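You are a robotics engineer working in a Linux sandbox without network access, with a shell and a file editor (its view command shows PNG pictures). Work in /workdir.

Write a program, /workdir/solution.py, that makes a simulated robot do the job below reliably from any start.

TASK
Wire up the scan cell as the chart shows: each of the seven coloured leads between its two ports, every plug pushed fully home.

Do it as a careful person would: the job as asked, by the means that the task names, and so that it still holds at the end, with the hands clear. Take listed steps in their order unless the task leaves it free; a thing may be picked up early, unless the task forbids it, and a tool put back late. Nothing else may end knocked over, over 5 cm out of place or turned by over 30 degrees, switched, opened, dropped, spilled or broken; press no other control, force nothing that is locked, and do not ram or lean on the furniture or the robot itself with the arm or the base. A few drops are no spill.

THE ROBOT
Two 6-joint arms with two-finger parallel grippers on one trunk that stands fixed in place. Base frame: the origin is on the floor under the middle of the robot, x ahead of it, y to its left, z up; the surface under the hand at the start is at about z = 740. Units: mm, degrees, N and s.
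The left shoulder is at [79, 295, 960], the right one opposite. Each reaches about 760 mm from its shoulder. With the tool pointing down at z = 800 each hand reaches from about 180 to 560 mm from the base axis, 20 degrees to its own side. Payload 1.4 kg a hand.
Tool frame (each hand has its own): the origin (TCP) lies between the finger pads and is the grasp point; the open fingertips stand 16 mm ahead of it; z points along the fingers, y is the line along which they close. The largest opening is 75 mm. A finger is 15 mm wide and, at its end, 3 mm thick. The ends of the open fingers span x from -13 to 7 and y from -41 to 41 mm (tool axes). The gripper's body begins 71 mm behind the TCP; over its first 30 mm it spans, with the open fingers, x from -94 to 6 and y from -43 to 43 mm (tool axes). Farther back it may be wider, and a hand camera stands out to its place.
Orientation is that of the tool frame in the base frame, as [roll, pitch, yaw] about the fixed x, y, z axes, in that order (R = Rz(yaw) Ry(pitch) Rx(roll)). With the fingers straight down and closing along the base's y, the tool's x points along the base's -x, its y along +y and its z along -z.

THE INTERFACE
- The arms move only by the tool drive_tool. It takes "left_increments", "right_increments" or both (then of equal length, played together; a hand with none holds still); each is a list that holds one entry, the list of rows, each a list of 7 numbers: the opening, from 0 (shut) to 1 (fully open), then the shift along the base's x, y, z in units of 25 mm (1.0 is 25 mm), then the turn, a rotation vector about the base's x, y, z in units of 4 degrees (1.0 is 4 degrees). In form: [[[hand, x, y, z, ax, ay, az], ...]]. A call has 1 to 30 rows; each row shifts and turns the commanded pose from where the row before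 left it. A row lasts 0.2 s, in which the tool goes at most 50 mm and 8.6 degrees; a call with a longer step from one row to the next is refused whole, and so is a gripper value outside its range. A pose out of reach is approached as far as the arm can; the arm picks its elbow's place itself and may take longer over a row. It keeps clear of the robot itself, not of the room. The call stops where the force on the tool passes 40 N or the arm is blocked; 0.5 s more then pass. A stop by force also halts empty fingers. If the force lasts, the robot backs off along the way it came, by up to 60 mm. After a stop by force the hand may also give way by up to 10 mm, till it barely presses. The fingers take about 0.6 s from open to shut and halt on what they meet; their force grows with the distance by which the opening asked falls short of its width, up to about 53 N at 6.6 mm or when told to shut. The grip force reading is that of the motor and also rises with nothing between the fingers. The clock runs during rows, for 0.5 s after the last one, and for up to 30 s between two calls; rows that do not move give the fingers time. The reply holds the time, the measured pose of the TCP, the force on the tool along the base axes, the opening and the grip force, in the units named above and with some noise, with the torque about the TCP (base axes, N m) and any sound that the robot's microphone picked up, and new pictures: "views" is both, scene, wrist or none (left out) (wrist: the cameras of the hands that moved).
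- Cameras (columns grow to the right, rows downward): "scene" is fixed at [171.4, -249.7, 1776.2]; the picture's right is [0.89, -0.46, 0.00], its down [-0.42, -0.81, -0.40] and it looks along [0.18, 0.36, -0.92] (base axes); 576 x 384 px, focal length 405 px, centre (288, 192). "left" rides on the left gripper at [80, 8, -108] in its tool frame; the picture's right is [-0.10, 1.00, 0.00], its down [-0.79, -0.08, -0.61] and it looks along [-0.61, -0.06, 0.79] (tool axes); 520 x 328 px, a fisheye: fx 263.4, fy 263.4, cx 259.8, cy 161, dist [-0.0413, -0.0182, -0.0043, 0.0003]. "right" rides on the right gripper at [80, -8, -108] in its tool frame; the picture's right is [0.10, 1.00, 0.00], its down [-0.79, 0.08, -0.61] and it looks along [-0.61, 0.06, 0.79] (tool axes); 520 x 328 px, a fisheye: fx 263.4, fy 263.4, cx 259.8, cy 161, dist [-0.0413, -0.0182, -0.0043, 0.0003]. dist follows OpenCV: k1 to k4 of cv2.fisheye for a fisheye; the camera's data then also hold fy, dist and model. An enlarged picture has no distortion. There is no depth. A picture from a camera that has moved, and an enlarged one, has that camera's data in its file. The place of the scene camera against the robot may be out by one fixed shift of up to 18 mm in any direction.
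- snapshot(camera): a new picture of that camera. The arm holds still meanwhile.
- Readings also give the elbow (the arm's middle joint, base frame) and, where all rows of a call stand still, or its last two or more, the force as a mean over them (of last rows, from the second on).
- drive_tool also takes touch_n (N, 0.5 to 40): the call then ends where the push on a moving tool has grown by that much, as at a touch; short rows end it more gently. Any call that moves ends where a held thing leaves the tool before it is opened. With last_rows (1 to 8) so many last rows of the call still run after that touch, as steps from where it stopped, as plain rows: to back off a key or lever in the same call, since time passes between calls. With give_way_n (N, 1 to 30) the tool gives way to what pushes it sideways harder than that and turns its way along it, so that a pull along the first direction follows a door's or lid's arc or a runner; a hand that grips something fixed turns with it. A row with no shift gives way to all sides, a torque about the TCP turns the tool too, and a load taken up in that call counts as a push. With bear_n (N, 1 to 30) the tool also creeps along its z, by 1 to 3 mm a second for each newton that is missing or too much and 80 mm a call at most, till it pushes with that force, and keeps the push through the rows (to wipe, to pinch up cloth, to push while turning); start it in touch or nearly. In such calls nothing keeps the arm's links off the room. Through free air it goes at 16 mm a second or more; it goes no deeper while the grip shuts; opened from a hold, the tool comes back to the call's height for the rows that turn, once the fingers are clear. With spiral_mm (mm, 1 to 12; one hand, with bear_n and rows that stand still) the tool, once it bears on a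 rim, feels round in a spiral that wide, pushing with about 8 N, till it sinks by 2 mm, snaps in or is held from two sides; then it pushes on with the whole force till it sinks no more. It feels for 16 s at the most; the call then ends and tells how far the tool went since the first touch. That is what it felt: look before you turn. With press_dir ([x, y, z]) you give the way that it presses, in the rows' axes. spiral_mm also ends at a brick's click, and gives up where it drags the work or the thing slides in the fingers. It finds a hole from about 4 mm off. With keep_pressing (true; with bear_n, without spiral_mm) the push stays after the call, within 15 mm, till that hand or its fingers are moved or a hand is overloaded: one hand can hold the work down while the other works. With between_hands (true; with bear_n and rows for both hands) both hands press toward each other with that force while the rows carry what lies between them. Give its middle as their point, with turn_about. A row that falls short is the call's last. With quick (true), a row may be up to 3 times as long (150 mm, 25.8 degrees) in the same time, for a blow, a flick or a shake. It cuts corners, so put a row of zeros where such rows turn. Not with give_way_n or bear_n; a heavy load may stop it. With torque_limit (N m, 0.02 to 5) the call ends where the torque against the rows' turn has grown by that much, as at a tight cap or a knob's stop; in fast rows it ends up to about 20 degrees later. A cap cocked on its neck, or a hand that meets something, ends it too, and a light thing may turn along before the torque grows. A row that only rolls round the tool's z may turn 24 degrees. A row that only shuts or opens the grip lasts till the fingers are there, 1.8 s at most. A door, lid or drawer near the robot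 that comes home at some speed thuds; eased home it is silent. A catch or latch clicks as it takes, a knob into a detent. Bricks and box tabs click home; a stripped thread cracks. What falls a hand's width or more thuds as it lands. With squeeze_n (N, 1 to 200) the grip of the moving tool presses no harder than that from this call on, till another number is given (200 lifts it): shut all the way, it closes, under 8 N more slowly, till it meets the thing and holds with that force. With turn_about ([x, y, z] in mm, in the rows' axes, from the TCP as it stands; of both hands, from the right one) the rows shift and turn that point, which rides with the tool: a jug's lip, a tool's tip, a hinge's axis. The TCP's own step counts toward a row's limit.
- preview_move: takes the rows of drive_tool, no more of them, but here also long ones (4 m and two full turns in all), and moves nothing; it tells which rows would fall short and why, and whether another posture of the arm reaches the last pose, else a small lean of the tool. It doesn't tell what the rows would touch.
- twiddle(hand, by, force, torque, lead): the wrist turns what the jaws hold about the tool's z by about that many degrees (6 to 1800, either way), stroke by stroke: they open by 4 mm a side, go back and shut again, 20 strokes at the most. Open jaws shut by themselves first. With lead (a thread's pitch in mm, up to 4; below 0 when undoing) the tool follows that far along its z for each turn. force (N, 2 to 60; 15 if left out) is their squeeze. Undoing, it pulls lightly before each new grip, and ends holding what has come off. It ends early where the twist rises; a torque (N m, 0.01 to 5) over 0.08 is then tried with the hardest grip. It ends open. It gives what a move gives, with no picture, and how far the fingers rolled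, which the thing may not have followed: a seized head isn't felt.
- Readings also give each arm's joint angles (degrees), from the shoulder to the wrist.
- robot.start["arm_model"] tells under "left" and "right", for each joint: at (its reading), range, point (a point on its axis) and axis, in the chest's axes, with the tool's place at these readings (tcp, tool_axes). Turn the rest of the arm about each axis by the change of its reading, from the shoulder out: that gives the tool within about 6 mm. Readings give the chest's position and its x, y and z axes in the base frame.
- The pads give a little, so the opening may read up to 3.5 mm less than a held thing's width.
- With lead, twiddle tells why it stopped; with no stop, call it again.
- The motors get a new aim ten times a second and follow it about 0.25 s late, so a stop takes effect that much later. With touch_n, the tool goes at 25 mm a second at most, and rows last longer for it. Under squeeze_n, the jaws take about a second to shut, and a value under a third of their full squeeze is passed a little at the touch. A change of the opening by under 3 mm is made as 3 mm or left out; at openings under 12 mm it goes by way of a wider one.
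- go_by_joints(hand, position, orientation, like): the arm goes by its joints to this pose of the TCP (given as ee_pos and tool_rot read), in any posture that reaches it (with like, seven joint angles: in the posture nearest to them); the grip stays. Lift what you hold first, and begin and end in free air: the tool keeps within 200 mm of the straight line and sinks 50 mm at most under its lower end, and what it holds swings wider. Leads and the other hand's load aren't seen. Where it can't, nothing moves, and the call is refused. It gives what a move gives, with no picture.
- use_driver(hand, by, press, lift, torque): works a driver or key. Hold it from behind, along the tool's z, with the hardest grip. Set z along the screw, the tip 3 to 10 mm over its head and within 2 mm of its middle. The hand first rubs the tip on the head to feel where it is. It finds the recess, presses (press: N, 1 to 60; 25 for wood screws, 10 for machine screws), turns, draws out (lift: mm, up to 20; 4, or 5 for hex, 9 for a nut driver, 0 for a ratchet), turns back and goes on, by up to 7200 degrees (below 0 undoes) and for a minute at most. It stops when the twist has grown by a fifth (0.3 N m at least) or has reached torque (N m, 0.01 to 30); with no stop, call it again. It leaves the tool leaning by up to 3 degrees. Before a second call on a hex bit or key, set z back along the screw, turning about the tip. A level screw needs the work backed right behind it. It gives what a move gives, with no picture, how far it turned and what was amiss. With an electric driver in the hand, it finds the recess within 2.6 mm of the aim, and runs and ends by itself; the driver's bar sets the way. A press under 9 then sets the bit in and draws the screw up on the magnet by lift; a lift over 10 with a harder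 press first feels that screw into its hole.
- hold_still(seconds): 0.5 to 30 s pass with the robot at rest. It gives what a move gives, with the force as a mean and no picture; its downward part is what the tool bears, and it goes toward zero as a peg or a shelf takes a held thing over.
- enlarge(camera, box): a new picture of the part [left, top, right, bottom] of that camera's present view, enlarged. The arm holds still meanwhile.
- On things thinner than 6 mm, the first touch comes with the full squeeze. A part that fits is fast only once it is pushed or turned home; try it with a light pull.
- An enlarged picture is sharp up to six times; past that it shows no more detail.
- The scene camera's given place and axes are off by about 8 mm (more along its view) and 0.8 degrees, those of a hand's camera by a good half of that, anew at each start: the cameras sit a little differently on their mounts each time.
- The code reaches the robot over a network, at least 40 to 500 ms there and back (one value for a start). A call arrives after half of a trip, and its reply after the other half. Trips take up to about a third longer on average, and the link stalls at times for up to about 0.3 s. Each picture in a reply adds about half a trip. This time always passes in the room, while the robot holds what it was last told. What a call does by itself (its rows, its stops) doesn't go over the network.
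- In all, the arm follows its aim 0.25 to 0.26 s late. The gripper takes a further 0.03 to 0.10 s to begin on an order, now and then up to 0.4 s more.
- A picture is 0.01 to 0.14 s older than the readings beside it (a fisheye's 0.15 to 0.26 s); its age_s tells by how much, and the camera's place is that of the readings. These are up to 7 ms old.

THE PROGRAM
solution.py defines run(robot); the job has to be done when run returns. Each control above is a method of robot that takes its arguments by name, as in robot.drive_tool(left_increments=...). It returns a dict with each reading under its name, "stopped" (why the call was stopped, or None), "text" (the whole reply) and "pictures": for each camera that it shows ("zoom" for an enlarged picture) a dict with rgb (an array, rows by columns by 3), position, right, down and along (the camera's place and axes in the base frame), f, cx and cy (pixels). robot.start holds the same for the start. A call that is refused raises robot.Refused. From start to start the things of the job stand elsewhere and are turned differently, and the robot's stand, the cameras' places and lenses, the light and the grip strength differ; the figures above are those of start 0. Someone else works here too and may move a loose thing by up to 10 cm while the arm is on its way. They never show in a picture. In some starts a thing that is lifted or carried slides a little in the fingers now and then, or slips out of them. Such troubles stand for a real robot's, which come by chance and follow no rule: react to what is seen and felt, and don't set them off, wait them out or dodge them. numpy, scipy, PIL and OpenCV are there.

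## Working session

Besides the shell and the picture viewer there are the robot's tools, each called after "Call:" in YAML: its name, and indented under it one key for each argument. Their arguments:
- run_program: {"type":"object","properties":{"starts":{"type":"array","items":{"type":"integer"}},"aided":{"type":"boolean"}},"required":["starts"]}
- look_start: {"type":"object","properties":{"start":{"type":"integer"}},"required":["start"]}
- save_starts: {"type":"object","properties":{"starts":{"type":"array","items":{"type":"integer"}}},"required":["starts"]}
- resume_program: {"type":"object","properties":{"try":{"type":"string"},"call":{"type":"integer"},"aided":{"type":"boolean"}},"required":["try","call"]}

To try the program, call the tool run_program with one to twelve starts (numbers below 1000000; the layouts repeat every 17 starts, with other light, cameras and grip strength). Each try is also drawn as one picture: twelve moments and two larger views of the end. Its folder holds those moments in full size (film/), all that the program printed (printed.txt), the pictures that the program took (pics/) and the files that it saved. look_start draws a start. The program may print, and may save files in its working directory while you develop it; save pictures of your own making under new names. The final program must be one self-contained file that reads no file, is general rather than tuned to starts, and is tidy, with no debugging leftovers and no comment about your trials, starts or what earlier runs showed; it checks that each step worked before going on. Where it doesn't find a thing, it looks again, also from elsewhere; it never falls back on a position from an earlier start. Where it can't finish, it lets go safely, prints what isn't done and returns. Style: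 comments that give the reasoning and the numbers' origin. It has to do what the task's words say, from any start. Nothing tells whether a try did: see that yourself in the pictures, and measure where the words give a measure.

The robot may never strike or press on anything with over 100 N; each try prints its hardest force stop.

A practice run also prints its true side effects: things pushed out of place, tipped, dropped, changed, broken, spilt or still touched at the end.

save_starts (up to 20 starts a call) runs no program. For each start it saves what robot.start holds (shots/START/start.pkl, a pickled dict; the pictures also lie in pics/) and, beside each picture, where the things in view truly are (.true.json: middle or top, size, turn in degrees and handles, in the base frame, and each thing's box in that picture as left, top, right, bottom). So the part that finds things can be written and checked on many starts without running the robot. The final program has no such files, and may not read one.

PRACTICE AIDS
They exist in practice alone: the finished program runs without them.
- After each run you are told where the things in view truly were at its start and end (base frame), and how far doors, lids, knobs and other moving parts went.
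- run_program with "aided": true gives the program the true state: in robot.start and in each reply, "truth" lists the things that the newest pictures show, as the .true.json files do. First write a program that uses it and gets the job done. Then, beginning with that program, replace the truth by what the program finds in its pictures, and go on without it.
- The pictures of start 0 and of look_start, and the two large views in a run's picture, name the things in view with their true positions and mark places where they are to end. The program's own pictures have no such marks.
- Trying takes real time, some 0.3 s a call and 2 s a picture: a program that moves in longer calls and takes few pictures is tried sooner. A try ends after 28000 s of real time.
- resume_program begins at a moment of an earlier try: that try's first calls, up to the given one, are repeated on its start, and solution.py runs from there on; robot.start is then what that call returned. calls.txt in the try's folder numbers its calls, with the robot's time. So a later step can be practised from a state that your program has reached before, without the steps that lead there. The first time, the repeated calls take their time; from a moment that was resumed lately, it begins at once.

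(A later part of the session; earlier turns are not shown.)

```bash
cd /workdir && cat src/30_view.py src/40_arm.py
```

```text
# ----------------------------------------------------------------- pictures

class Fit(NamedTuple):
    offset: np.ndarray   # the twist from the expected pose
    spread: np.ndarray   # its covariance
    match: float         # share of the shape's visible edge points that the picture has
    seen: int            # number of visible edge points


class Plug(NamedTuple):
    colour: str
    pose: np.ndarray
    score: float         # from 0 to 1: how well its outline and its colour match
    spread: np.ndarray   # covariance of the pose, as a twist in its own frame


def sample(image, pixels):
    """The image at an array of pixels with two leading axes."""
    return cv2.remap(image, pixels.astype(np.float32), None, cv2.INTER_LINEAR,
                     borderMode=cv2.BORDER_REPLICATE)


def blur(image, width):
    return cv2.GaussianBlur(image, (0, 0), width)


def variances(*deviations):
    return np.diag(np.square(deviations))


def ramp(value, zero, one):
    return np.clip((value - zero) / (one - zero), 0, 1)


class View:
    """A picture from a hand camera. Its attribute camera is the camera's pose."""

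    def __init__(self, picture, camera, mount, opening):
        self.camera = camera
        self.focal = picture["f"]
        self.centre = np.array([picture["cx"], picture["cy"]]) - 0.5
        # The lightest quarter of any picture is white table or grey housing.
        rgb = blur(np.float32(picture["rgb"]), 0.8)
        least = rgb.min(2)
        white = np.median(rgb[least >= np.percentile(least, 75)], 0) + 1
        self.rgb = rgb * (white.mean() / white)
        self.chroma = self.rgb @ np.complex64(np.exp(2j * np.pi * np.arange(3) / 3))
        self.grey = self.rgb.mean(2)
        self.saturation = np.abs(self.chroma) / (3 * self.grey + 15)
        # The square root evens out the grain between light and shade.
        self.tone = np.sqrt(self.rgb + 4) / 4
        self.free = np.pad(np.ones(np.subtract(self.grey.shape, 6), np.uint8), 3)
        self.layers = {}
        for hull in hand_hulls(opening):
            self.hide(apply(camera @ inv(mount), hull))

    def project(self, points):
        """Pixels of points in the camera's frame."""
        return points[..., :2] / np.maximum(points[..., 2:], 1) * self.focal + self.centre

    def pixels(self, points):
        """Pixels of points in the cell frame."""
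        return self.project(apply(inv(self.camera), points))

    def hide(self, points):
        """Leave the convex hull of these points out of all further fits."""
        hull = cv2.convexHull(np.round(self.pixels(points)).astype(np.int32))
        cv2.fillConvexPoly(self.free, hull, 0)

    def layer(self, colour):
        """Two images of one lead: in the first it is darker than its surroundings and has
        true edges; the second is 1 on it and 0 elsewhere."""
        if colour not in self.layers:
            self.layers[colour] = (self.black_layer() if LEADS[colour].hue is None
                                   else self.hue_layer(LEADS[colour]))
        return self.layers[colour]

    def hue_layer(self, lead):
        # Each pixel is taken as a mix of grey and the two nearest of the leads' hues. So
        # shadows and all the other leads count as nothing.
        gaps = np.radians([(other.hue - lead.hue) % 360 for other in LEADS.values()
                           if other.hue not in (None, lead.hue)])
        turned = self.chroma * np.complex64(np.exp(-1j * np.radians(lead.hue)))
        slant = np.float32(np.where(turned.imag > 0, np.tan(gaps.min()), np.tan(gaps.max())))
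        amount = np.maximum(turned.real - turned.imag / slant, 0)
        return (-amount / (8 * np.sqrt(cv2.blur(self.grey, (21, 21)) + 4)),
                ramp(self.saturation / lead.saturation, 0.35, 0.85)
                * ramp(amount / (np.abs(self.chroma) + 0.1), 0.4, 0.6))

    def black_layer(self):
        # The hand's shadow is as dark as a black plug in the light, but wider than two
        # plugs side by side. Against its surroundings black has a third of the light.
        value = self.rgb.max(2)
        size = int(40 * self.focal * abs(self.camera[2, 2] / self.camera[2, 3])) // 2 * 2 + 1
        ground = cv2.morphologyEx(blur(value, 1.5), cv2.MORPH_CLOSE, np.ones((size, size)))
        return (np.sqrt(value + 4) / 4,
                ramp(value / (ground + 1), 0.5, 0.3) * ramp(self.saturation, 0.18, 0.1))

    def cover(self, colour, points):
        """How surely each point shows the colour, from 0 to 1; NaN where it is hidden."""
        pixels = self.pixels(points)
        return np.where(sample(self.free, pixels), sample(self.layer(colour)[1], pixels), np.nan)

    def draw(self, shape, T):
        """The visible edge points of a shape at the pose T in the camera's frame: their
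        places, pixels, normals toward the bright side, and whether that side is known."""
        table = shape(inv(T)[:3, 3])
        points = apply(T, table[:, :3])
        pixels = self.project(points)
        keep = (sample(self.free, pixels[None])[0] > 0) & (points[:, 2] > 20)
        table, points, pixels = table[keep], points[keep], pixels[keep]
        along, bright = (self.project(points + 0.1 * table[:, i:i + 3] @ T[:3, :3].T) - pixels
                         for i in (3, 6))
        normals = unit(along)[:, ::-1] * (-1, 1)
        normals[np.sum(normals * bright, 1) < 0] *= -1
        return table[:, :3], pixels, normals, table[:, 6:].any(1)

    def search(self, image, shape, guesses, reach, coarse):
        """Slide each guessed pose over the picture by up to reach pixels, in steps of
        coarse, to where the edge directions agree most. Gives the poses, best first."""
        drawings = [(T, *self.draw(shape, T)) for T in guesses]
        drawings = [drawing for drawing in drawings if len(drawing[1]) >= 20]
        if not drawings:
            return []
        covered = np.vstack([drawing[2] for drawing in drawings])
        low = np.maximum(covered.min(0) - reach - 3 * coarse, 0).astype(int)
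        high = (covered.max(0) + reach + 3 * coarse).astype(int)
        small = cv2.resize(image[low[1]:high[1], low[0]:high[0]], None, fx=1 / coarse,
                           fy=1 / coarse, interpolation=cv2.INTER_AREA)
        dy, dx = np.gradient(blur(small, 0.7))
        slope = np.hypot(dx, dy) + 1e-6
        way, strength = (dx + 1j * dy) / slope, slope / (slope + 0.04)
        steps = int(reach / coarse)
        size = [fft.next_fast_len(max(n, steps) + steps + 1) for n in small.shape]
        # Squaring a direction makes it the same as its opposite.
        spectra = fft.fft2([strength * way, strength * way ** 2], size)
        found = []
        for T, places, pixels, normals, signed in drawings:
            u, v = np.round((pixels - low + 0.5) / coarse - 0.5).astype(int).T
            normal = normals @ (1, 1j)
            marks = np.zeros_like(spectra)
            np.add.at(marks, (1 - signed, v, u), np.where(signed, normal, normal ** 2))
            score = fft.ifft2(np.sum(spectra * fft.fft2(marks).conj(), 0)).real
            score = np.roll(score, (steps, steps), (0, 1))[:2 * steps + 1, :2 * steps + 1]
            best = np.unravel_index(score.argmax(), score.shape)
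            depth = apply(T, places)[:, 2].mean()
            slide = (np.array(best[::-1]) - steps) * coarse / self.focal * depth
            found.append((score[best] / (len(places) + 20), shift(*slide) @ T))
        return [T for _, T in sorted(found, key=lambda item: -item[0])]

    def refine(self, image, shape, place, prior, offset, reaches):
        """Pull a shape onto the nearest edges, which are sought within each of reaches
        (pixels) in turn. place(offset) is its pose in the camera's frame, and prior the
        covariance of offset about zero."""
        # A seventh unknown is how far the light bleeds into the dark: about half a pixel.
        firmness = inv(block_diag(prior, 0.5 ** 2))
        for reach in reaches:
            places, pixels, normals, signed = self.draw(shape, place(offset))
            if len(places) < 20:
                return Fit(offset, prior, 0.0, 0)
            gap, trust = nearest_edges(image, pixels, normals, signed, reach)
            varied = [self.project(apply(place(offset + step), places)) for step in 0.01 * np.eye(6)]
            slope = np.c_[np.sum((varied - pixels) * normals, 2).T / 0.01, signed]
            step = np.zeros(7)
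            for _ in range(5):
                # Far edges belong to something else. Neighbours share their errors, so
                # each counts as uncertain by the whole reach.
                miss = gap - slope @ step
                weight = trust / (1 + (miss / (0.4 * reach)) ** 2) ** 2 / reach ** 2
                spread = inv(slope.T * weight @ slope + firmness)
                step = spread @ (slope.T * weight @ gap - firmness[:, :6] @ offset)
            offset = offset + step[:6]
        match = np.mean(trust * (np.abs(gap - slope @ step) < 0.7 * reach))
        return Fit(offset, spread[:6, :6], match, len(places))


def nearest_edges(image, pixels, normals, signed, reach):
    """For each pixel, the way along its normal to the likeliest edge, and from 0 to 1
    how clear that edge is (the grain makes slopes of up to about 0.025)."""
    ways = np.arange(-np.ceil(reach) - 1.5, np.ceil(reach) + 2)
    lines = pixels[:, None] + normals[:, None] * ways[:, None]
    aside = 1.5 * (normals[:, ::-1] * (1, -1))[:, None]
    slope = np.diff(sum(sample(image, lines + k * aside) for k in (-1, 0, 1)) / 3)
    slope = np.where(signed[:, None], slope, np.abs(slope))
    before, here, after = slope[:, :-2], slope[:, 1:-1], slope[:, 2:]
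    ways = ways[1:-2] + 0.5
    peak = np.maximum(here, 0) * (here >= before) * (here > after)
    best = np.argmax(peak / (peak + 0.05) * np.exp(-0.5 * (ways / reach) ** 2), 1)
    before, here, after, peak = (a[np.arange(len(best)), best] for a in (before, here, after, peak))
    summit = 0.5 * (before - after) / np.minimum(before - 2 * here + after, -1e-9)
    return ways[best] + np.clip(summit, -0.5, 0.5), peak ** 2 / (peak ** 2 + 0.025 ** 2)


def fit_plug(view, colour, guesses, prior, reach=0, aloft=False):
    """The plug that best matches one of the guessed poses, up to reach mm from it. prior is
    the covariance of its shift and turn from there."""
    image = view.layer(colour)[0]
    if aloft:   # no shadow joins it, so its brightness has true edges as well
        image = image + view.tone.min(2)
    seen = [inv(view.camera) @ guess for guess in guesses]
    plugs = [Plug(colour, guesses[0], 0.0, prior)]
    if seen[0][2, 3] < 60:
        return plugs[0]
    scale = view.focal / seen[0][2, 3]   # pixels to the mm
    starts = seen
    if reach:
        starts = view.search(image, plug_shape, seen, reach * scale, int(0.7 * scale + 1))[:3]
    reaches = np.maximum(1.5, scale * np.array([2, 1.5, 1, 0.6, 0.4]))
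    for start in starts:
        origin = min(seen, key=lambda T: norm((T - start)[:3, :3]))
        fit = view.refine(image, plug_shape, lambda x: origin @ twist(x), prior,
                          untwist(inv(origin) @ start), reaches)
        T = view.camera @ origin @ twist(fit.offset)
        filled = np.nan_to_num(view.cover(colour, apply(T, PLUG_CORE)[None]), nan=0.7).mean()
        score = fit.match * min(1, fit.seen / 60) * min(1, filled + 0.2)
        strain = fit.offset @ inv(prior) @ fit.offset
        plugs.append(Plug(colour, T, score - 0.003 * strain, fit.spread))
    return max(plugs, key=lambda plug: plug.score)


def find_plugs(view, colour, xs, ys):
    """The plugs of a colour that lie on the table within xs and ys, ranges in whole mm."""
    points = grid(xs, ys, BODY[2]).reshape(len(xs), len(ys), 3)
    # A body is 16 mm wide; a cable has 4, and two side by side have 8.
    depth = cv2.distanceTransform(np.uint8(view.cover(colour, points) > 0.5), cv2.DIST_L2, 5)
    depth[cv2.dilate(depth, np.ones((41, 41))) > 21] = 0   # a device or the floor
    plugs = []
    for _ in range(6):
        if depth.max() < 4.8:
            break
        middle = points.reshape(-1, 3)[depth.argmax()]
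        plug = fit_plug(view, colour, [shift(*middle) @ turn(z=yaw) for yaw in range(0, 360, 15)],
                        variances(20, 20, 1, 3, 2, 10), 16)
        left = depth > 0
        done = norm(points[left] - middle, axis=1) < 9
        if plug.score > 0.35:
            plugs.append(plug)
            done |= (np.abs(apply(inv(plug.pose), points[left]))[:, :2] < (26, 12)).all(1)
        depth[left] *= ~done
    return plugs


# --------------------------------------------------------------------- arms

class Arm:
    """One arm with its camera, and a Kalman filter for the errors of its readings."""

    JOINTS = [0, 1, 3, 4, 5, 6]   # the third of the seven readings is a dummy
    # Parts of the filter's state, and how far off each may be at first.
    STAND, ZERO, SAG, HAND, MOUNT, PLAY = (slice(i, i + 6) for i in range(0, 36, 6))
    DOUBT = np.array([30, 100, 3, 0.2, 0.2, 1.5,        # the cell against the robot
                      2, 2, 2, 2, 2, 2,                 # the joints' zeros
                      0.1, 1, 1, 1, 1, 0.5,             # their sag under the hand's weight
                      2, 2, 2, 0.3, 0.3, 0.3,           # the fingers against the wrist
                      4, 4, 4, 0.5, 0.5, 0.5,           # the camera against the fingers
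                      0.2, 0.15, 0.15, 0.3, 0.3, 0.3])  # the joints' play
    # N m per radian, from pushing on a device. The wrist is very soft.
    STIFFNESS = np.array([350, 400, 300, 12, 12, 10])
    # The row is first sought straight ahead, at the far end of the arms' reach.
    BASE = shift(-560, 0, -740)

    def __init__(self, robot, side):
        self.robot, self.side = robot, side
        self.sign = 1 if side == "left" else -1
        self.model = {key: np.array(value, float)
                      for key, value in robot.start["arm_model"][side].items()}
        self.chest = pose(np.transpose(robot.start["chest axes"]), robot.start["chest position"])
        # Keep off the joints' ends, and off the stretched elbow, where fine moves go astray.
        self.limits = self.model["range"][self.JOINTS] + (4, -4)
        self.limits[2, 0] = 42
        self.state, self.spread = np.zeros(36), np.diag(self.DOUBT ** 2)
        self.angles = np.array(robot.start[side + "_joint angles"])[self.JOINTS]
        self.snaps = self.pops = 0
        self.note(robot.start)
        self.nominal_mount = inv(self.read) @ self.given_camera(robot.start["pictures"][side])
        # aim is where the readings are to go; command adds the strain of a push to it.
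        self.aim = self.command = self.read
        self.opening, self.push = FULL_OPENING, 0.0

    @staticmethod
    def given_camera(picture):
        axes = np.c_[picture["right"], picture["down"], picture["along"]]
        return pose(Rotation.from_matrix(axes).as_matrix(), picture["position"])

    def kinematics(self, angles):
        """The joints' points and axes and the tool's pose, in the base frame."""
        T, points, axes = self.chest, [], []
        for i, angle in zip(self.JOINTS, angles):
            point, axis = self.model["point"][i], self.model["axis"][i]
            points.append(apply(T, point))
            axes.append(T[:3, :3] @ axis)
            T = T @ hinge(point, axis, angle - self.model["at"][i])
        tool = T @ pose(self.model["tool_axes"].T, self.model["tcp"])
        return np.array(points), np.array(axes), tool

    def listen(self, reply):
        """A plug snaps as it goes home, and pops if it is torn out."""
        for line in reply["text"].splitlines():
            if line.startswith("heard"):
                self.snaps += line.count("snap")
                self.pops += line.count("pop")

    def note(self, reply):
        """Take in a reply's readings."""
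        def get(name):
            return np.array(reply[f"{self.side}_{name}"], float)

        self.read = pose(Rotation.from_euler("xyz", get("tool_rot"), degrees=True).as_matrix(),
                         get("ee_pos"))
        self.width, self.force = float(get("gripper_width")), get("contact_force")
        self.listen(reply)
        angles = get("joint angles")[self.JOINTS]
        # What was known of the joints' play fades as they move.
        travel = np.abs(angles - self.angles)
        kept = np.ones(36)
        kept[self.PLAY] = np.exp(-0.02 - (travel + travel.mean()) / 10)
        self.state = self.state * kept
        self.spread = (self.spread * np.outer(kept, kept)
                       + np.diag((1 - kept ** 2) * self.DOUBT ** 2))
        self.angles = angles
        self.points, self.axes, _ = self.kinematics(angles)

    def bent(self, T, angles):
        """What becomes of the tool's pose T when the joints turn on by these angles."""
        for i in reversed(range(6)):
            T = hinge(self.points[i], self.axes[i], angles[i]) @ T
        return T

    def joint_errors(self, state, points, axes, tool):
        lever = np.cross(apply(tool, (0, 0, -110)) - points, (0, 0, -1))   # of the hand's weight
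        load = np.sum(axes * lever, 1) / (300, 300, 300, 100, 100, 100)
        return state[self.ZERO] + state[self.SAG] * load + state[self.PLAY]

    def tool(self, state=None):
        """Where the tool truly is."""
        state = self.state if state is None else state
        T = self.bent(self.read, self.joint_errors(state, self.points, self.axes, self.read))
        return twist(state[self.STAND]) @ self.BASE @ T @ twist(state[self.HAND])

    def tip(self):
        return apply(self.tool(), TIP)

    def middle(self):
        """The y of the robot's middle."""
        return self.state[self.STAND][1]

    def mount(self, state=None):
        return self.nominal_mount @ twist((self.state if state is None else state)[self.MOUNT])

    def camera(self, state=None):
        return self.tool(state) @ self.mount(state)

    def solve(self, goal):
        """The reading with which the tool is at goal, or as near as it gets, and whether
        it gets there."""
        goal = (inv(twist(self.state[self.STAND]) @ self.BASE) @ goal
                @ inv(twist(self.state[self.HAND])))
        angles = np.array([0.0, 40, 90, 20, 90, 0])   # elbow up, hand down
        for _ in range(14):
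            points, axes, tool = self.kinematics(angles)
            miss = between(tool, goal) * (1, 1, 1, 3, 3, 3)   # a degree counts as 3 mm
            if norm(miss) < 0.1:
                break
            slope = np.c_[np.radians(np.cross(axes, tool[:3, 3] - points)), 3 * axes]
            step = np.linalg.solve(slope @ slope.T + 0.02 * np.eye(6), slope @ miss)
            angles = np.clip(angles + step * min(1, 35 / np.abs(step).max()), *self.limits.T)
        errors = self.joint_errors(self.state, points, axes, tool)
        return self.kinematics(angles - errors)[2] @ inv(tool) @ goal, norm(miss) < 1

    def reaches(self, *goals):
        return all(self.solve(goal)[1] for goal in goals)

    # ---- looking

    def look(self, box):
        """A picture, enlarged from box."""
        reply = self.robot.enlarge(camera=self.side, box=list(box))
        self.listen(reply)
        picture = reply["pictures"]["zoom"]
        self.read = self.given_camera(picture) @ inv(self.nominal_mount)   # the arm creeps
        return View(picture, self.camera(), self.mount(), self.width)

    def learn(self, view, image, shape, camera, guesses, reach):
        """Correct the state by a fixed shape in a picture; camera(state) is the camera's
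        pose in that shape's frame. Tells whether the shape was found."""
        expected = camera(self.state)
        slope = np.array([untwist(inv(expected) @ camera(self.state + step)) / 0.01
                          for step in 0.01 * np.eye(36)]).T
        prior = slope @ self.spread @ slope.T + variances(0.2, 0.2, 0.2, 0.05, 0.05, 0.05)

        def place(offset):
            return inv(expected @ twist(offset))

        draws = np.random.default_rng(0).multivariate_normal(np.zeros(6), prior, guesses)
        found = view.search(image, shape, [place(x) for x in [np.zeros(6), *draws]], reach, 2)
        fit = max((view.refine(image, shape, place, prior, untwist(inv(T @ expected)),
                               (6, 4, 3, 2, 2, 1.5))
                   for T in [inv(expected), *found[:1 + guesses // 20]]), key=lambda f: f.match)
        if fit.match < 0.4 or fit.seen < 80:
            return False
        gain = self.spread @ slope.T @ inv(prior)
        self.state = self.state + gain @ fit.offset
        self.spread = self.spread - gain @ (prior - fit.spread) @ gain.T
        self.spread = (self.spread + self.spread.T) / 2
        view.camera = self.camera()
        return True

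    def sight_row(self, view, guesses=0, reach=25):
        """Take a bearing on the devices. In red, both blue and black ones are dark."""
        return self.learn(view, view.tone[..., 0].copy(), row_shape, self.camera, guesses, reach)

    def sight_fingers(self):
        """Find out how the camera sits, from the fully open fingers."""
        view = self.look((150, 100, 370, 220))
        view.free[3:-3, 3:-3] = 1
        return self.learn(view, view.tone.mean(2), open_fingers_shape, self.mount, 40, 60)

    # ---- moving

    def send(self, stages, step, rest):
        """Go through stages of aim and push, by up to step mm a row, and then rest for some
        rows. Tells whether nothing stopped the arm."""
        rows = []
        for aim, push in stages:
            way = between(self.aim, aim)
            count = int(max(norm(way[:3]) / step, norm(way[3:]) / 7)
                        + abs(push - self.push) / 6) + 1
            for part in np.arange(1, count + 1) / count:
                command = self.strained(moved(self.aim, way * part),
                                        self.push + (push - self.push) * part)
                rows.append(between(self.command, command) / (25, 25, 25, 4, 4, 4))
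                self.command = command
            self.aim, self.push = aim, push
        rows = [[self.opening / FULL_OPENING, *map(float, row)]
                for row in rows + [np.zeros(6)] * rest]
        for first in range(0, len(rows), 30):
            reply = self.robot.drive_tool(**{self.side + "_increments": [rows[first:first + 30]]})
            self.note(reply)
            if reply["stopped"]:
                self.aim = self.command = self.read   # as the robot has it now
                self.push = 0.0
                return False
        return True

    def strained(self, aim, push):
        """The command with which the tool stays at aim while it pushes straight at the
        devices: each joint is sent on by as much as it will give way. Just commanding a
        place beyond would tilt the hand by 14 degrees at 25 N and jam the plug."""
        levers = np.cross(apply(aim, TIP) - self.points, (0.001, 0, 0))
        return self.bent(aim, np.degrees(push * np.sum(self.axes * levers, 1) / self.STIFFNESS))

    def move(self, *goals, step=40, rest=0):
        """Take the tool through these poses. The way is reckoned from where it is, not from
        where it was sent: friction leaves it some millimetres off its command."""
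        self.aim = self.command = self.solve(self.tool())[0]
        return self.send([(self.solve(goal)[0], 0.0) for goal in goals], step, rest)

    def run_up(self, goal, point):
        """Poses that lead to goal, with a point of the tool on a straight line along x.
        After a small correction the joints stick or jump, and the tool ends 2 mm off. On
        this way each joint turns by more than its play and then slows down, always alike,
        so that the tool comes back to within 0.5 mm."""
        point = apply(goal, point)
        hinges = apply(self.BASE, self.points) + self.state[:3]
        slope = np.radians(np.cross(self.axes, point - hinges)).T
        back = np.array([-8, 0, 2])
        wrist = max(((-3, 2.5, 2), (-3, -2.5, -2)), key=lambda turns: abs(
            np.linalg.solve(slope[:, :3], back - slope[:, 3:] @ turns)[0]))
        away = np.r_[back, wrist @ self.axes[3:]]
        return [shift(*point) @ twist(part * away) @ shift(*-point) @ goal
                for part in (1, 1, 0.6, 0.3, 0.15, 0.07, 0)]

    def grip(self, opening):
        self.opening = opening
        self.send([], 1, 2)
```

```bash
cd /workdir && cat src/45_table.py src/48_plan.py
```

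```text
# ---------------------------------------------------------------- the table

class Table:
    """What is known of the leads."""

    def __init__(self):
        self.seated = set()   # ports whose plug is home
        self.loose = []       # the other plugs, as last seen
        self.views = []       # pictures since anything was last moved

    def open_ports(self, colour):
        return [port for port in LEADS[colour].ports if port not in self.seated]

    def others(self, plug):
        """The loose plugs except for this one, which may have been measured anew."""
        itself = min(self.loose, key=lambda other: norm((other.pose - plug.pose)[:2, 3])
                     + 1e3 * (other.colour != plug.colour))
        return [other for other in self.loose if other is not itself]

    def other_end(self, plug):
        """Where a plug's cable enters its other plug, if that is known."""
        ends = [*(home_pose(port) for port in self.seated if PORT_COLOUR[port] == plug.colour),
                *(other.pose for other in self.others(plug) if other.colour == plug.colour),
                plug.pose]
        return apply(ends[0], (-BODY[0] - BOOT, 0, 0))

    def sight(self, arm, view, *plugs):
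        """Take a bearing on the devices, past the plugs that stand in front of them."""
        free = view.free.copy()
        for plug in [*map(home_pose, self.seated), *plugs]:
            view.hide(apply(plug, PLUG_HULL))
        found = arm.sight_row(view)
        view.free = free
        return found

    def survey(self, arms):
        """Look at the whole table from both sides."""
        for arm in arms:
            for inner, outer in ((-190, 30), (-30, 150)):
                left, right = sorted((260 + inner * arm.sign, 260 + outer * arm.sign))
                view = arm.look((left, 0, right, 180))
                self.sight(arm, view)
                self.views.append(view)
        self.seated = {port for port in self.seated
                       if self.shows(PORT_COLOUR[port], home_pose(port)) > 0.3}
        self.loose = []
        for colour in LEADS:
            count = len(self.open_ports(colour))
            if count:
                self.loose += self.find_loose(colour)[:count]

    def find_loose(self, colour):
        """The loose plugs of a colour, the likeliest first."""
        found = []
        for view in self.views:
            free = view.free.copy()
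            for port in self.seated.intersection(LEADS[colour].ports):
                view.hide(apply(home_pose(port), PLUG_HULL))
            found += find_plugs(view, colour, range(-335, -2), range(-600, 540))
            view.free = free
        # What one camera takes for a plug has to have the plug's colour in the other, too.
        found = [plug._replace(score=plug.score * self.shows(colour, plug.pose)) for plug in found]
        plugs = []
        for plug in sorted(found, key=lambda plug: -plug.score):
            if plug.score > 0.3 and all(norm((plug.pose - other.pose)[:2, 3]) > 13
                                        for other in plugs):
                plugs.append(plug)
        return plugs

    def occupied(self, colour, points):
        """From 0 to 1, whether a lead is at each point: all cameras that see it show so."""
        return np.nan_to_num(np.fmin.reduce([view.cover(colour, points) for view in self.views]))

    def shows(self, colour, T):
        """From 0 to 1, whether a plug at this pose would have the colour."""
        return self.occupied(colour, apply(T, PLUG_CORE)[None]).mean()

    def foreign(self, own, points):
        """From 0 to 1, whether any lead but one is at each point."""
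        return np.max([self.occupied(colour, points) for colour in LEADS if colour != own], 0)

    def clearance(self, points):
        """The least distance from these points to the devices and the plugs in them."""
        # Fins, posts and the lamp's tower stand on the rear of the housings, up to 135 mm.
        gaps = [box_distance(points, (0, -470, 0), (100, 365, DEVICE_HEIGHT)),
                box_distance(points, (30, -470, 0), (100, 365, 135))]
        return min(*gaps, plug_distance(points, map(home_pose, self.seated)))


def box_distance(points, low, high):
    """The least distance from any of the points to a box; below zero inside it."""
    out = np.maximum(low - points, points - high)
    return (norm(np.maximum(out, 0), axis=1) + np.minimum(out.max(1), 0)).min()


def plug_distance(points, poses):
    """The least distance from any of the points to plugs at these poses, up to 20 mm."""
    gaps = [20]
    for T in poses:
        local = apply(inv(T), points)
        if np.abs(local).max(1).min() < 45:
            gaps += [box_distance(local, -BODY, BODY), box_distance(local, (-26, -4, -3), (26, 4, 3))]
    return min(gaps)


# ----------------------------------------------------------------- planning

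LEAN = 30    # the arms reach the ports only with the fingers leaning this far ahead
SLACK = 320  # farthest that a lead's ends may be apart: it is 430 mm long and bends at both


class Hold(NamedTuple):
    tool: np.ndarray   # where the fingers shut
    opening: float     # until then
    landing: float     # how far ahead of there they come down, to sweep a cable off
    trouble: float     # below 10 nothing is in their way


def flat(T):
    """The frame on the table under T, with its heading."""
    return shift(*T[:2, 3]) @ turn(z=heading(T))


def grasp(plug, lean=LEAN, reverse=0):
    """The tool's pose for taking a plug: the fingertips 3.5 mm under its axis, and so far
    back on the body that the fingers stay 5 mm short of the device when it is home."""
    tip = apply(plug @ turn(z=reverse), (-7.5, 0, 0)) - (0, 0, 3.5)
    return hand_pose(np.maximum(tip, (-np.inf, -np.inf, 3)), heading(plug) + reverse, lean)


def can_insert(arm, port):
    return arm.reaches(shift(3) @ grasp(home_pose(port)))


def can_take(arm, tool):
    return arm.reaches(tool, shift(z=65) @ tool)


def covering(port, places):
    """From 0 to 1, how badly a plug in the port would be in the fingers' way at these places.
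    Its cable runs straight back for 60 mm and then bends toward the lead's other port."""
    side = np.sign(sum(PORT_Y[p] - PORT_Y[port] for p in LEADS[PORT_COLOUR[port]].ports))
    back = np.arange(0, 160, 5)
    cable = np.c_[-back, PORT_Y[port] + side * np.maximum(back - 60, 0) ** 2 / 260]
    gaps = norm(places[..., None, :2] - cable, axis=-1) - np.where(back < 40, BODY[1], 2)
    return np.max(ramp(gaps, 28, 18) * ramp(back, 190, 90), -1)


def choose(table, setbacks):
    """The plug to take next, and its port."""
    options = []
    for plug in table.loose:
        ports = table.open_ports(plug.colour)
        ys = [PORT_Y[port] for port in ports]
        others = table.others(plug)
        far_end = table.other_end(plug)
        for port in ports:
            # Finish one lead at a time, so that they lie in layers and don't tangle.
            cost = 8 * setbacks[plug.colour] + 20 * len(ports)
            for other in others:
                place = other.pose[:3, 3]
                if other.colour == plug.colour:
                    cost += 5 * covering(port, place)
                    # Don't drag the other plug along, and rather don't cross over it.
                    cost += 6 * ramp(norm(far_end - home_pose(port)[:3, 3]), 250, 420)
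                    cost += 2 * ((plug.pose[1, 3] > place[1]) != (PORT_Y[port] == max(ys)))
                else:
                    cost += 4 * sum(covering(p, place) for p in ports)
                    # A lead with a long way to go would take along any that lies over it.
                    if min(ys) - 40 < place[1] < max(ys) + 40 and len(ports) == 2:
                        way = max(abs(PORT_Y[p] - place[1]) for p in LEADS[other.colour].ports)
                        cost += 1 + 7 * ramp(way, 200, 420)
            cost += 15 * (sum(other.colour == plug.colour for other in others) < len(ports) - 1)
            options.append((cost, plug, port))
    return min(options, key=lambda option: option[0])[1:]


def crowding(table, plug, tool, opening):
    """A cost for how near the hand comes to the devices and to other plugs. It ends up to
    3 mm off its aim; loose plugs give way."""
    points = apply(tool, hand_surface(opening))
    loose = plug_distance(points, [other.pose for other in table.others(plug)])
    return 40 * ramp(table.clearance(points), 7, 0) ** 2 + 20 * ramp(loose, 4, -1) ** 2


def body_hold(table, plug, lean, reverse):
    """The best way of getting the fingers round a plug's body."""
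    tool = grasp(plug.pose, lean, reverse)
    frame = shift(*apply(tool, TIP)[:2]) @ turn(z=heading(plug.pose) + reverse)
    points = grid(range(-40, 47, 2), range(-26, 27, 2), (2, 8, 11, *range(15, 34, 3)))
    x, y, z = points.T
    points = apply(frame, points)[None]
    cables = np.maximum(table.foreign(plug.colour, points),
                        table.occupied(plug.colour, points) * (np.abs(y) > BODY[1] + 3))[0]
    holds = []
    for opening, aside in ((32, 0), (26, 0), (22, 0), (28, 3), (28, -3)):
        span = np.abs(y - aside) < opening / 2 + 4
        # The fingertips have to pass over a cable that lies alongside.
        rise = 2.5 * (cables[span & (np.abs(x) < 7) & (np.abs(y) > BODY[1]) & (z < 4)].sum() > 2)
        goal = shift(*aside * frame[:2, 1], max(0, 3 + rise - apply(tool, TIP)[2])) @ tool
        trouble = (crowding(table, plug, goal, opening) + rise
                   + 30 / (opening / 2 - abs(aside) - BODY[1]) ** 2 + 0.2 * (32 - opening))
        for landing in (0, 8, -8, 16, -16, 24, -24, 32):
            caught = cables[span & (np.abs(x - landing - 3) < 12) & (z > 4)].sum()
            path = crowding(table, plug, shift(*landing * frame[:2, 0]) @ goal, opening)
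            holds.append(Hold(goal, opening, landing, trouble + 0.5 * caught
                              + abs(landing) * (0.1 + 0.05 * path)))
    return min(holds, key=lambda hold: hold.trouble)


def trace(table, plug):
    """Frames along a plug's cable, every 5 mm from its boot on, with x toward the plug."""
    frame, frames = flat(plug.pose) @ shift(-BODY[0] - 7), []
    bends = np.arange(-30, 31, 3)
    ahead = grid(range(-20, -3, 4), (-1.5, 0, 1.5), (2, 5))
    for _ in range(24):
        frames.append(frame)
        points = np.array([apply(frame @ turn(z=bend), ahead) for bend in bends])
        scores = table.occupied(plug.colour, points).mean(1) - 0.1 * (bends / 30) ** 2
        frame = frame @ turn(z=0.7 * bends[scores.argmax()]) @ shift(-5)
    return frames


def cable_holds(table, plug):
    """Ways of taking a plug by its cable, the best first."""
    opening = 16
    points = grid(range(-12, 13, 2), range(-12, 13, 2), range(2, 34, 3))
    own = (np.abs(points[:, 1]) < 8) & (points[:, 2] < 20)
    holds = []
    for i, frame in enumerate(trace(table, plug)):
        near = apply(frame, points)[None]
        cable = table.occupied(plug.colour, near)[0]
        caught = np.maximum(table.foreign(plug.colour, near)[0], cable * ~own).sum()
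        unseen = 10 * ramp(cable[own & (points[:, 2] < 9)].sum(), 15, 5)
        for lean in (10, LEAN):
            tool = hand_pose((*frame[:2, 3], max(0, 3 - i)), (heading(frame) + 90) % 180 - 90, lean)
            holds.append(Hold(tool, opening, 0, crowding(table, plug, tool, opening)
                              + 0.5 * caught + unseen + 0.3 * i + 0.02 * lean))
    return sorted(holds, key=lambda hold: hold.trouble)


def place_costs(table, plug, poses, next_ports):
    """How bad it would be to leave a plug at each of these poses, given the ports to be
    wired next."""
    places = poses[:, :3, 3]
    around = grid(range(-24, 17, 4), range(-20, 21, 4), (-4.5, 3.5, 9.5, 19.5))
    points = around @ poses[:, :3, :3].transpose(0, 2, 1) + places[:, None]
    costs = table.foreign(plug.colour, points) @ np.where(around[:, 2] < 0, 0.4, 1.0)
    for other in table.others(plug):
        costs += 30 * ramp(norm(apply(inv(other.pose), places)[:, :2] / (2, 1), axis=1), 40, 25)
    for port in PORT_Y:
        weight = 30 if port in table.seated or port in next_ports else 3
        costs += weight * covering(port, places) * (port not in table.open_ports(plug.colour))
    # Keep off the devices and the table's edge, and within the cable's length.
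    costs += 0.5 * np.maximum(np.abs(places[:, 0] + 140) - 70, 0)
    return costs + 0.5 * np.maximum(norm(places - table.other_end(plug), axis=1) - SLACK + 20, 0)


def staging_place(table, arms, arm, plug, held, port, next_ports):
    """Where an arm is to lay a plug down: out of the way and, if it is bound for a port,
    where an arm that reaches that port can take it."""
    takers = [other for other in arms if port is None or can_insert(other, port)]
    poses = np.array([shift(*spot) for spot in
                      grid(range(-210, -69, 20), range(-480, 380, 10), BODY[2])])
    ys = poses[:, 1, 3]
    # The arms reach 170 mm past the robot's middle at most: skip the rest unchecked.
    poses = poses[(arm.sign * (arm.middle() - ys) < 170)
                  & np.any([other.sign * (arm.middle() - ys) < 130 for other in takers], 0)]
    goal = np.mean([PORT_Y[p] for p in table.open_ports(plug.colour)])
    costs = (place_costs(table, plug, poses, next_ports) + 0.02 * np.abs(poses[:, 1, 3] - goal)
             + 0.08 * norm((poses - plug.pose)[:, :2, 3], axis=1))
    poses = poses[np.argsort(costs)]
    for place in poses[:80]:
        # Once let go, the cable may turn the plug and draw it back a little.
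        if can_take(arm, place @ inv(held)) and any(
                can_take(other, grasp(place @ shift(y=-15 * other.sign) @ turn(z=25 * other.sign)))
                for other in takers):
            return place
    # The wrist can't turn it all the way at once: turn it as far as it goes.
    for yaw in np.sign(heading(plug.pose)) * np.arange(20, abs(heading(plug.pose)) - 20, 20):
        for place in poses[:8] @ turn(z=yaw):
            if can_take(arm, place @ inv(held)):
                return place
    return None


def tow_path(table, arm, plug, tool, next_ports):
    """The tool's poses for towing a plug by its cable to a better place."""
    start = apply(tool, TIP) * (1, 1, 0)
    length = norm(start[:2] - plug.pose[:2, 3])
    paths, ends, costs = [], [], []
    for back, aside, _ in grid(range(20, 141, 20), range(-120, 121, 20), 0):
        bend = start + (-0.3 * back, aside, 0)
        place = plug.pose[:3, 3] * (1, 1, 0)
        first = last = unit(place - start)
        path, turned, slack = [], 0, 0
        for tip in [*np.linspace(start, bend, 9)[1:],
                    *np.linspace(bend, start + (-back, aside, 0), 7)[1:]]:
            # The plug follows like a trailer, as long as the cable stays taut.
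            way, distance = unit(place - tip), norm(place - tip)
            place, slack = tip + way * min(distance, length), max(slack, length - distance)
            turned += np.degrees(np.arcsin(np.cross(last, way)[2]))
            last = way
            path.append(shift(*tip + (0, 0, 6)) @ turn(z=turned) @ shift(*-start) @ tool)
        paths.append(path[1::2])
        ends.append(shift(*place[:2], BODY[2]) @ turn(z=np.degrees(np.arctan2(last[1], last[0]))))
        costs.append(0.04 * (back + abs(aside)) + 0.15 * abs(heading(ends[-1])) + 0.5 * slack
                     + 30 * ramp(norm((ends[-1] - plug.pose)[:2, 3]), 40, 20))
    for i in np.argsort(costs + place_costs(table, plug, np.array(ends), next_ports))[:30]:
        if arm.reaches(*paths[i][::3]) and all(
                table.clearance(apply(T, hand_surface(4))) > 3 for T in paths[i]):
            return paths[i]
    return None


def carry_path(start, goal, far_end):
    """Poses by which a plug goes from start to goal. For a long way it rises as high as the
    cable allows: that draws the loop out from among the other leads, instead of sweeping
    them along. It comes down behind the goal, so that the cable trails backward."""
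    way = between(start, goal)
    scale = ramp(abs(way[1]), 40, 160)
    path = []
    for part, back, up in ((0, 0.5, 0.85), (0.5, 0.5, 0.85), (0.9, 0.7, 0.6), (1, 0.9, 0)):
        x, y, _ = start[:3, 3] + part * way[:3]
        spare = np.sqrt(max(SLACK ** 2 - (y - far_end[1]) ** 2, 0))
        x += scale * min(0, max(far_end[0] + 26 - back * spare, -230) - x)
        spare = np.sqrt(max(spare ** 2 - (far_end[0] + 26 - x) ** 2, 0))
        turned = moved(start, way * min(1, part + 0.5))
        path.append(pose(turned[:3, :3], (x, y, max(65, scale * spare * up / 0.85))))
    return path + [goal]
```

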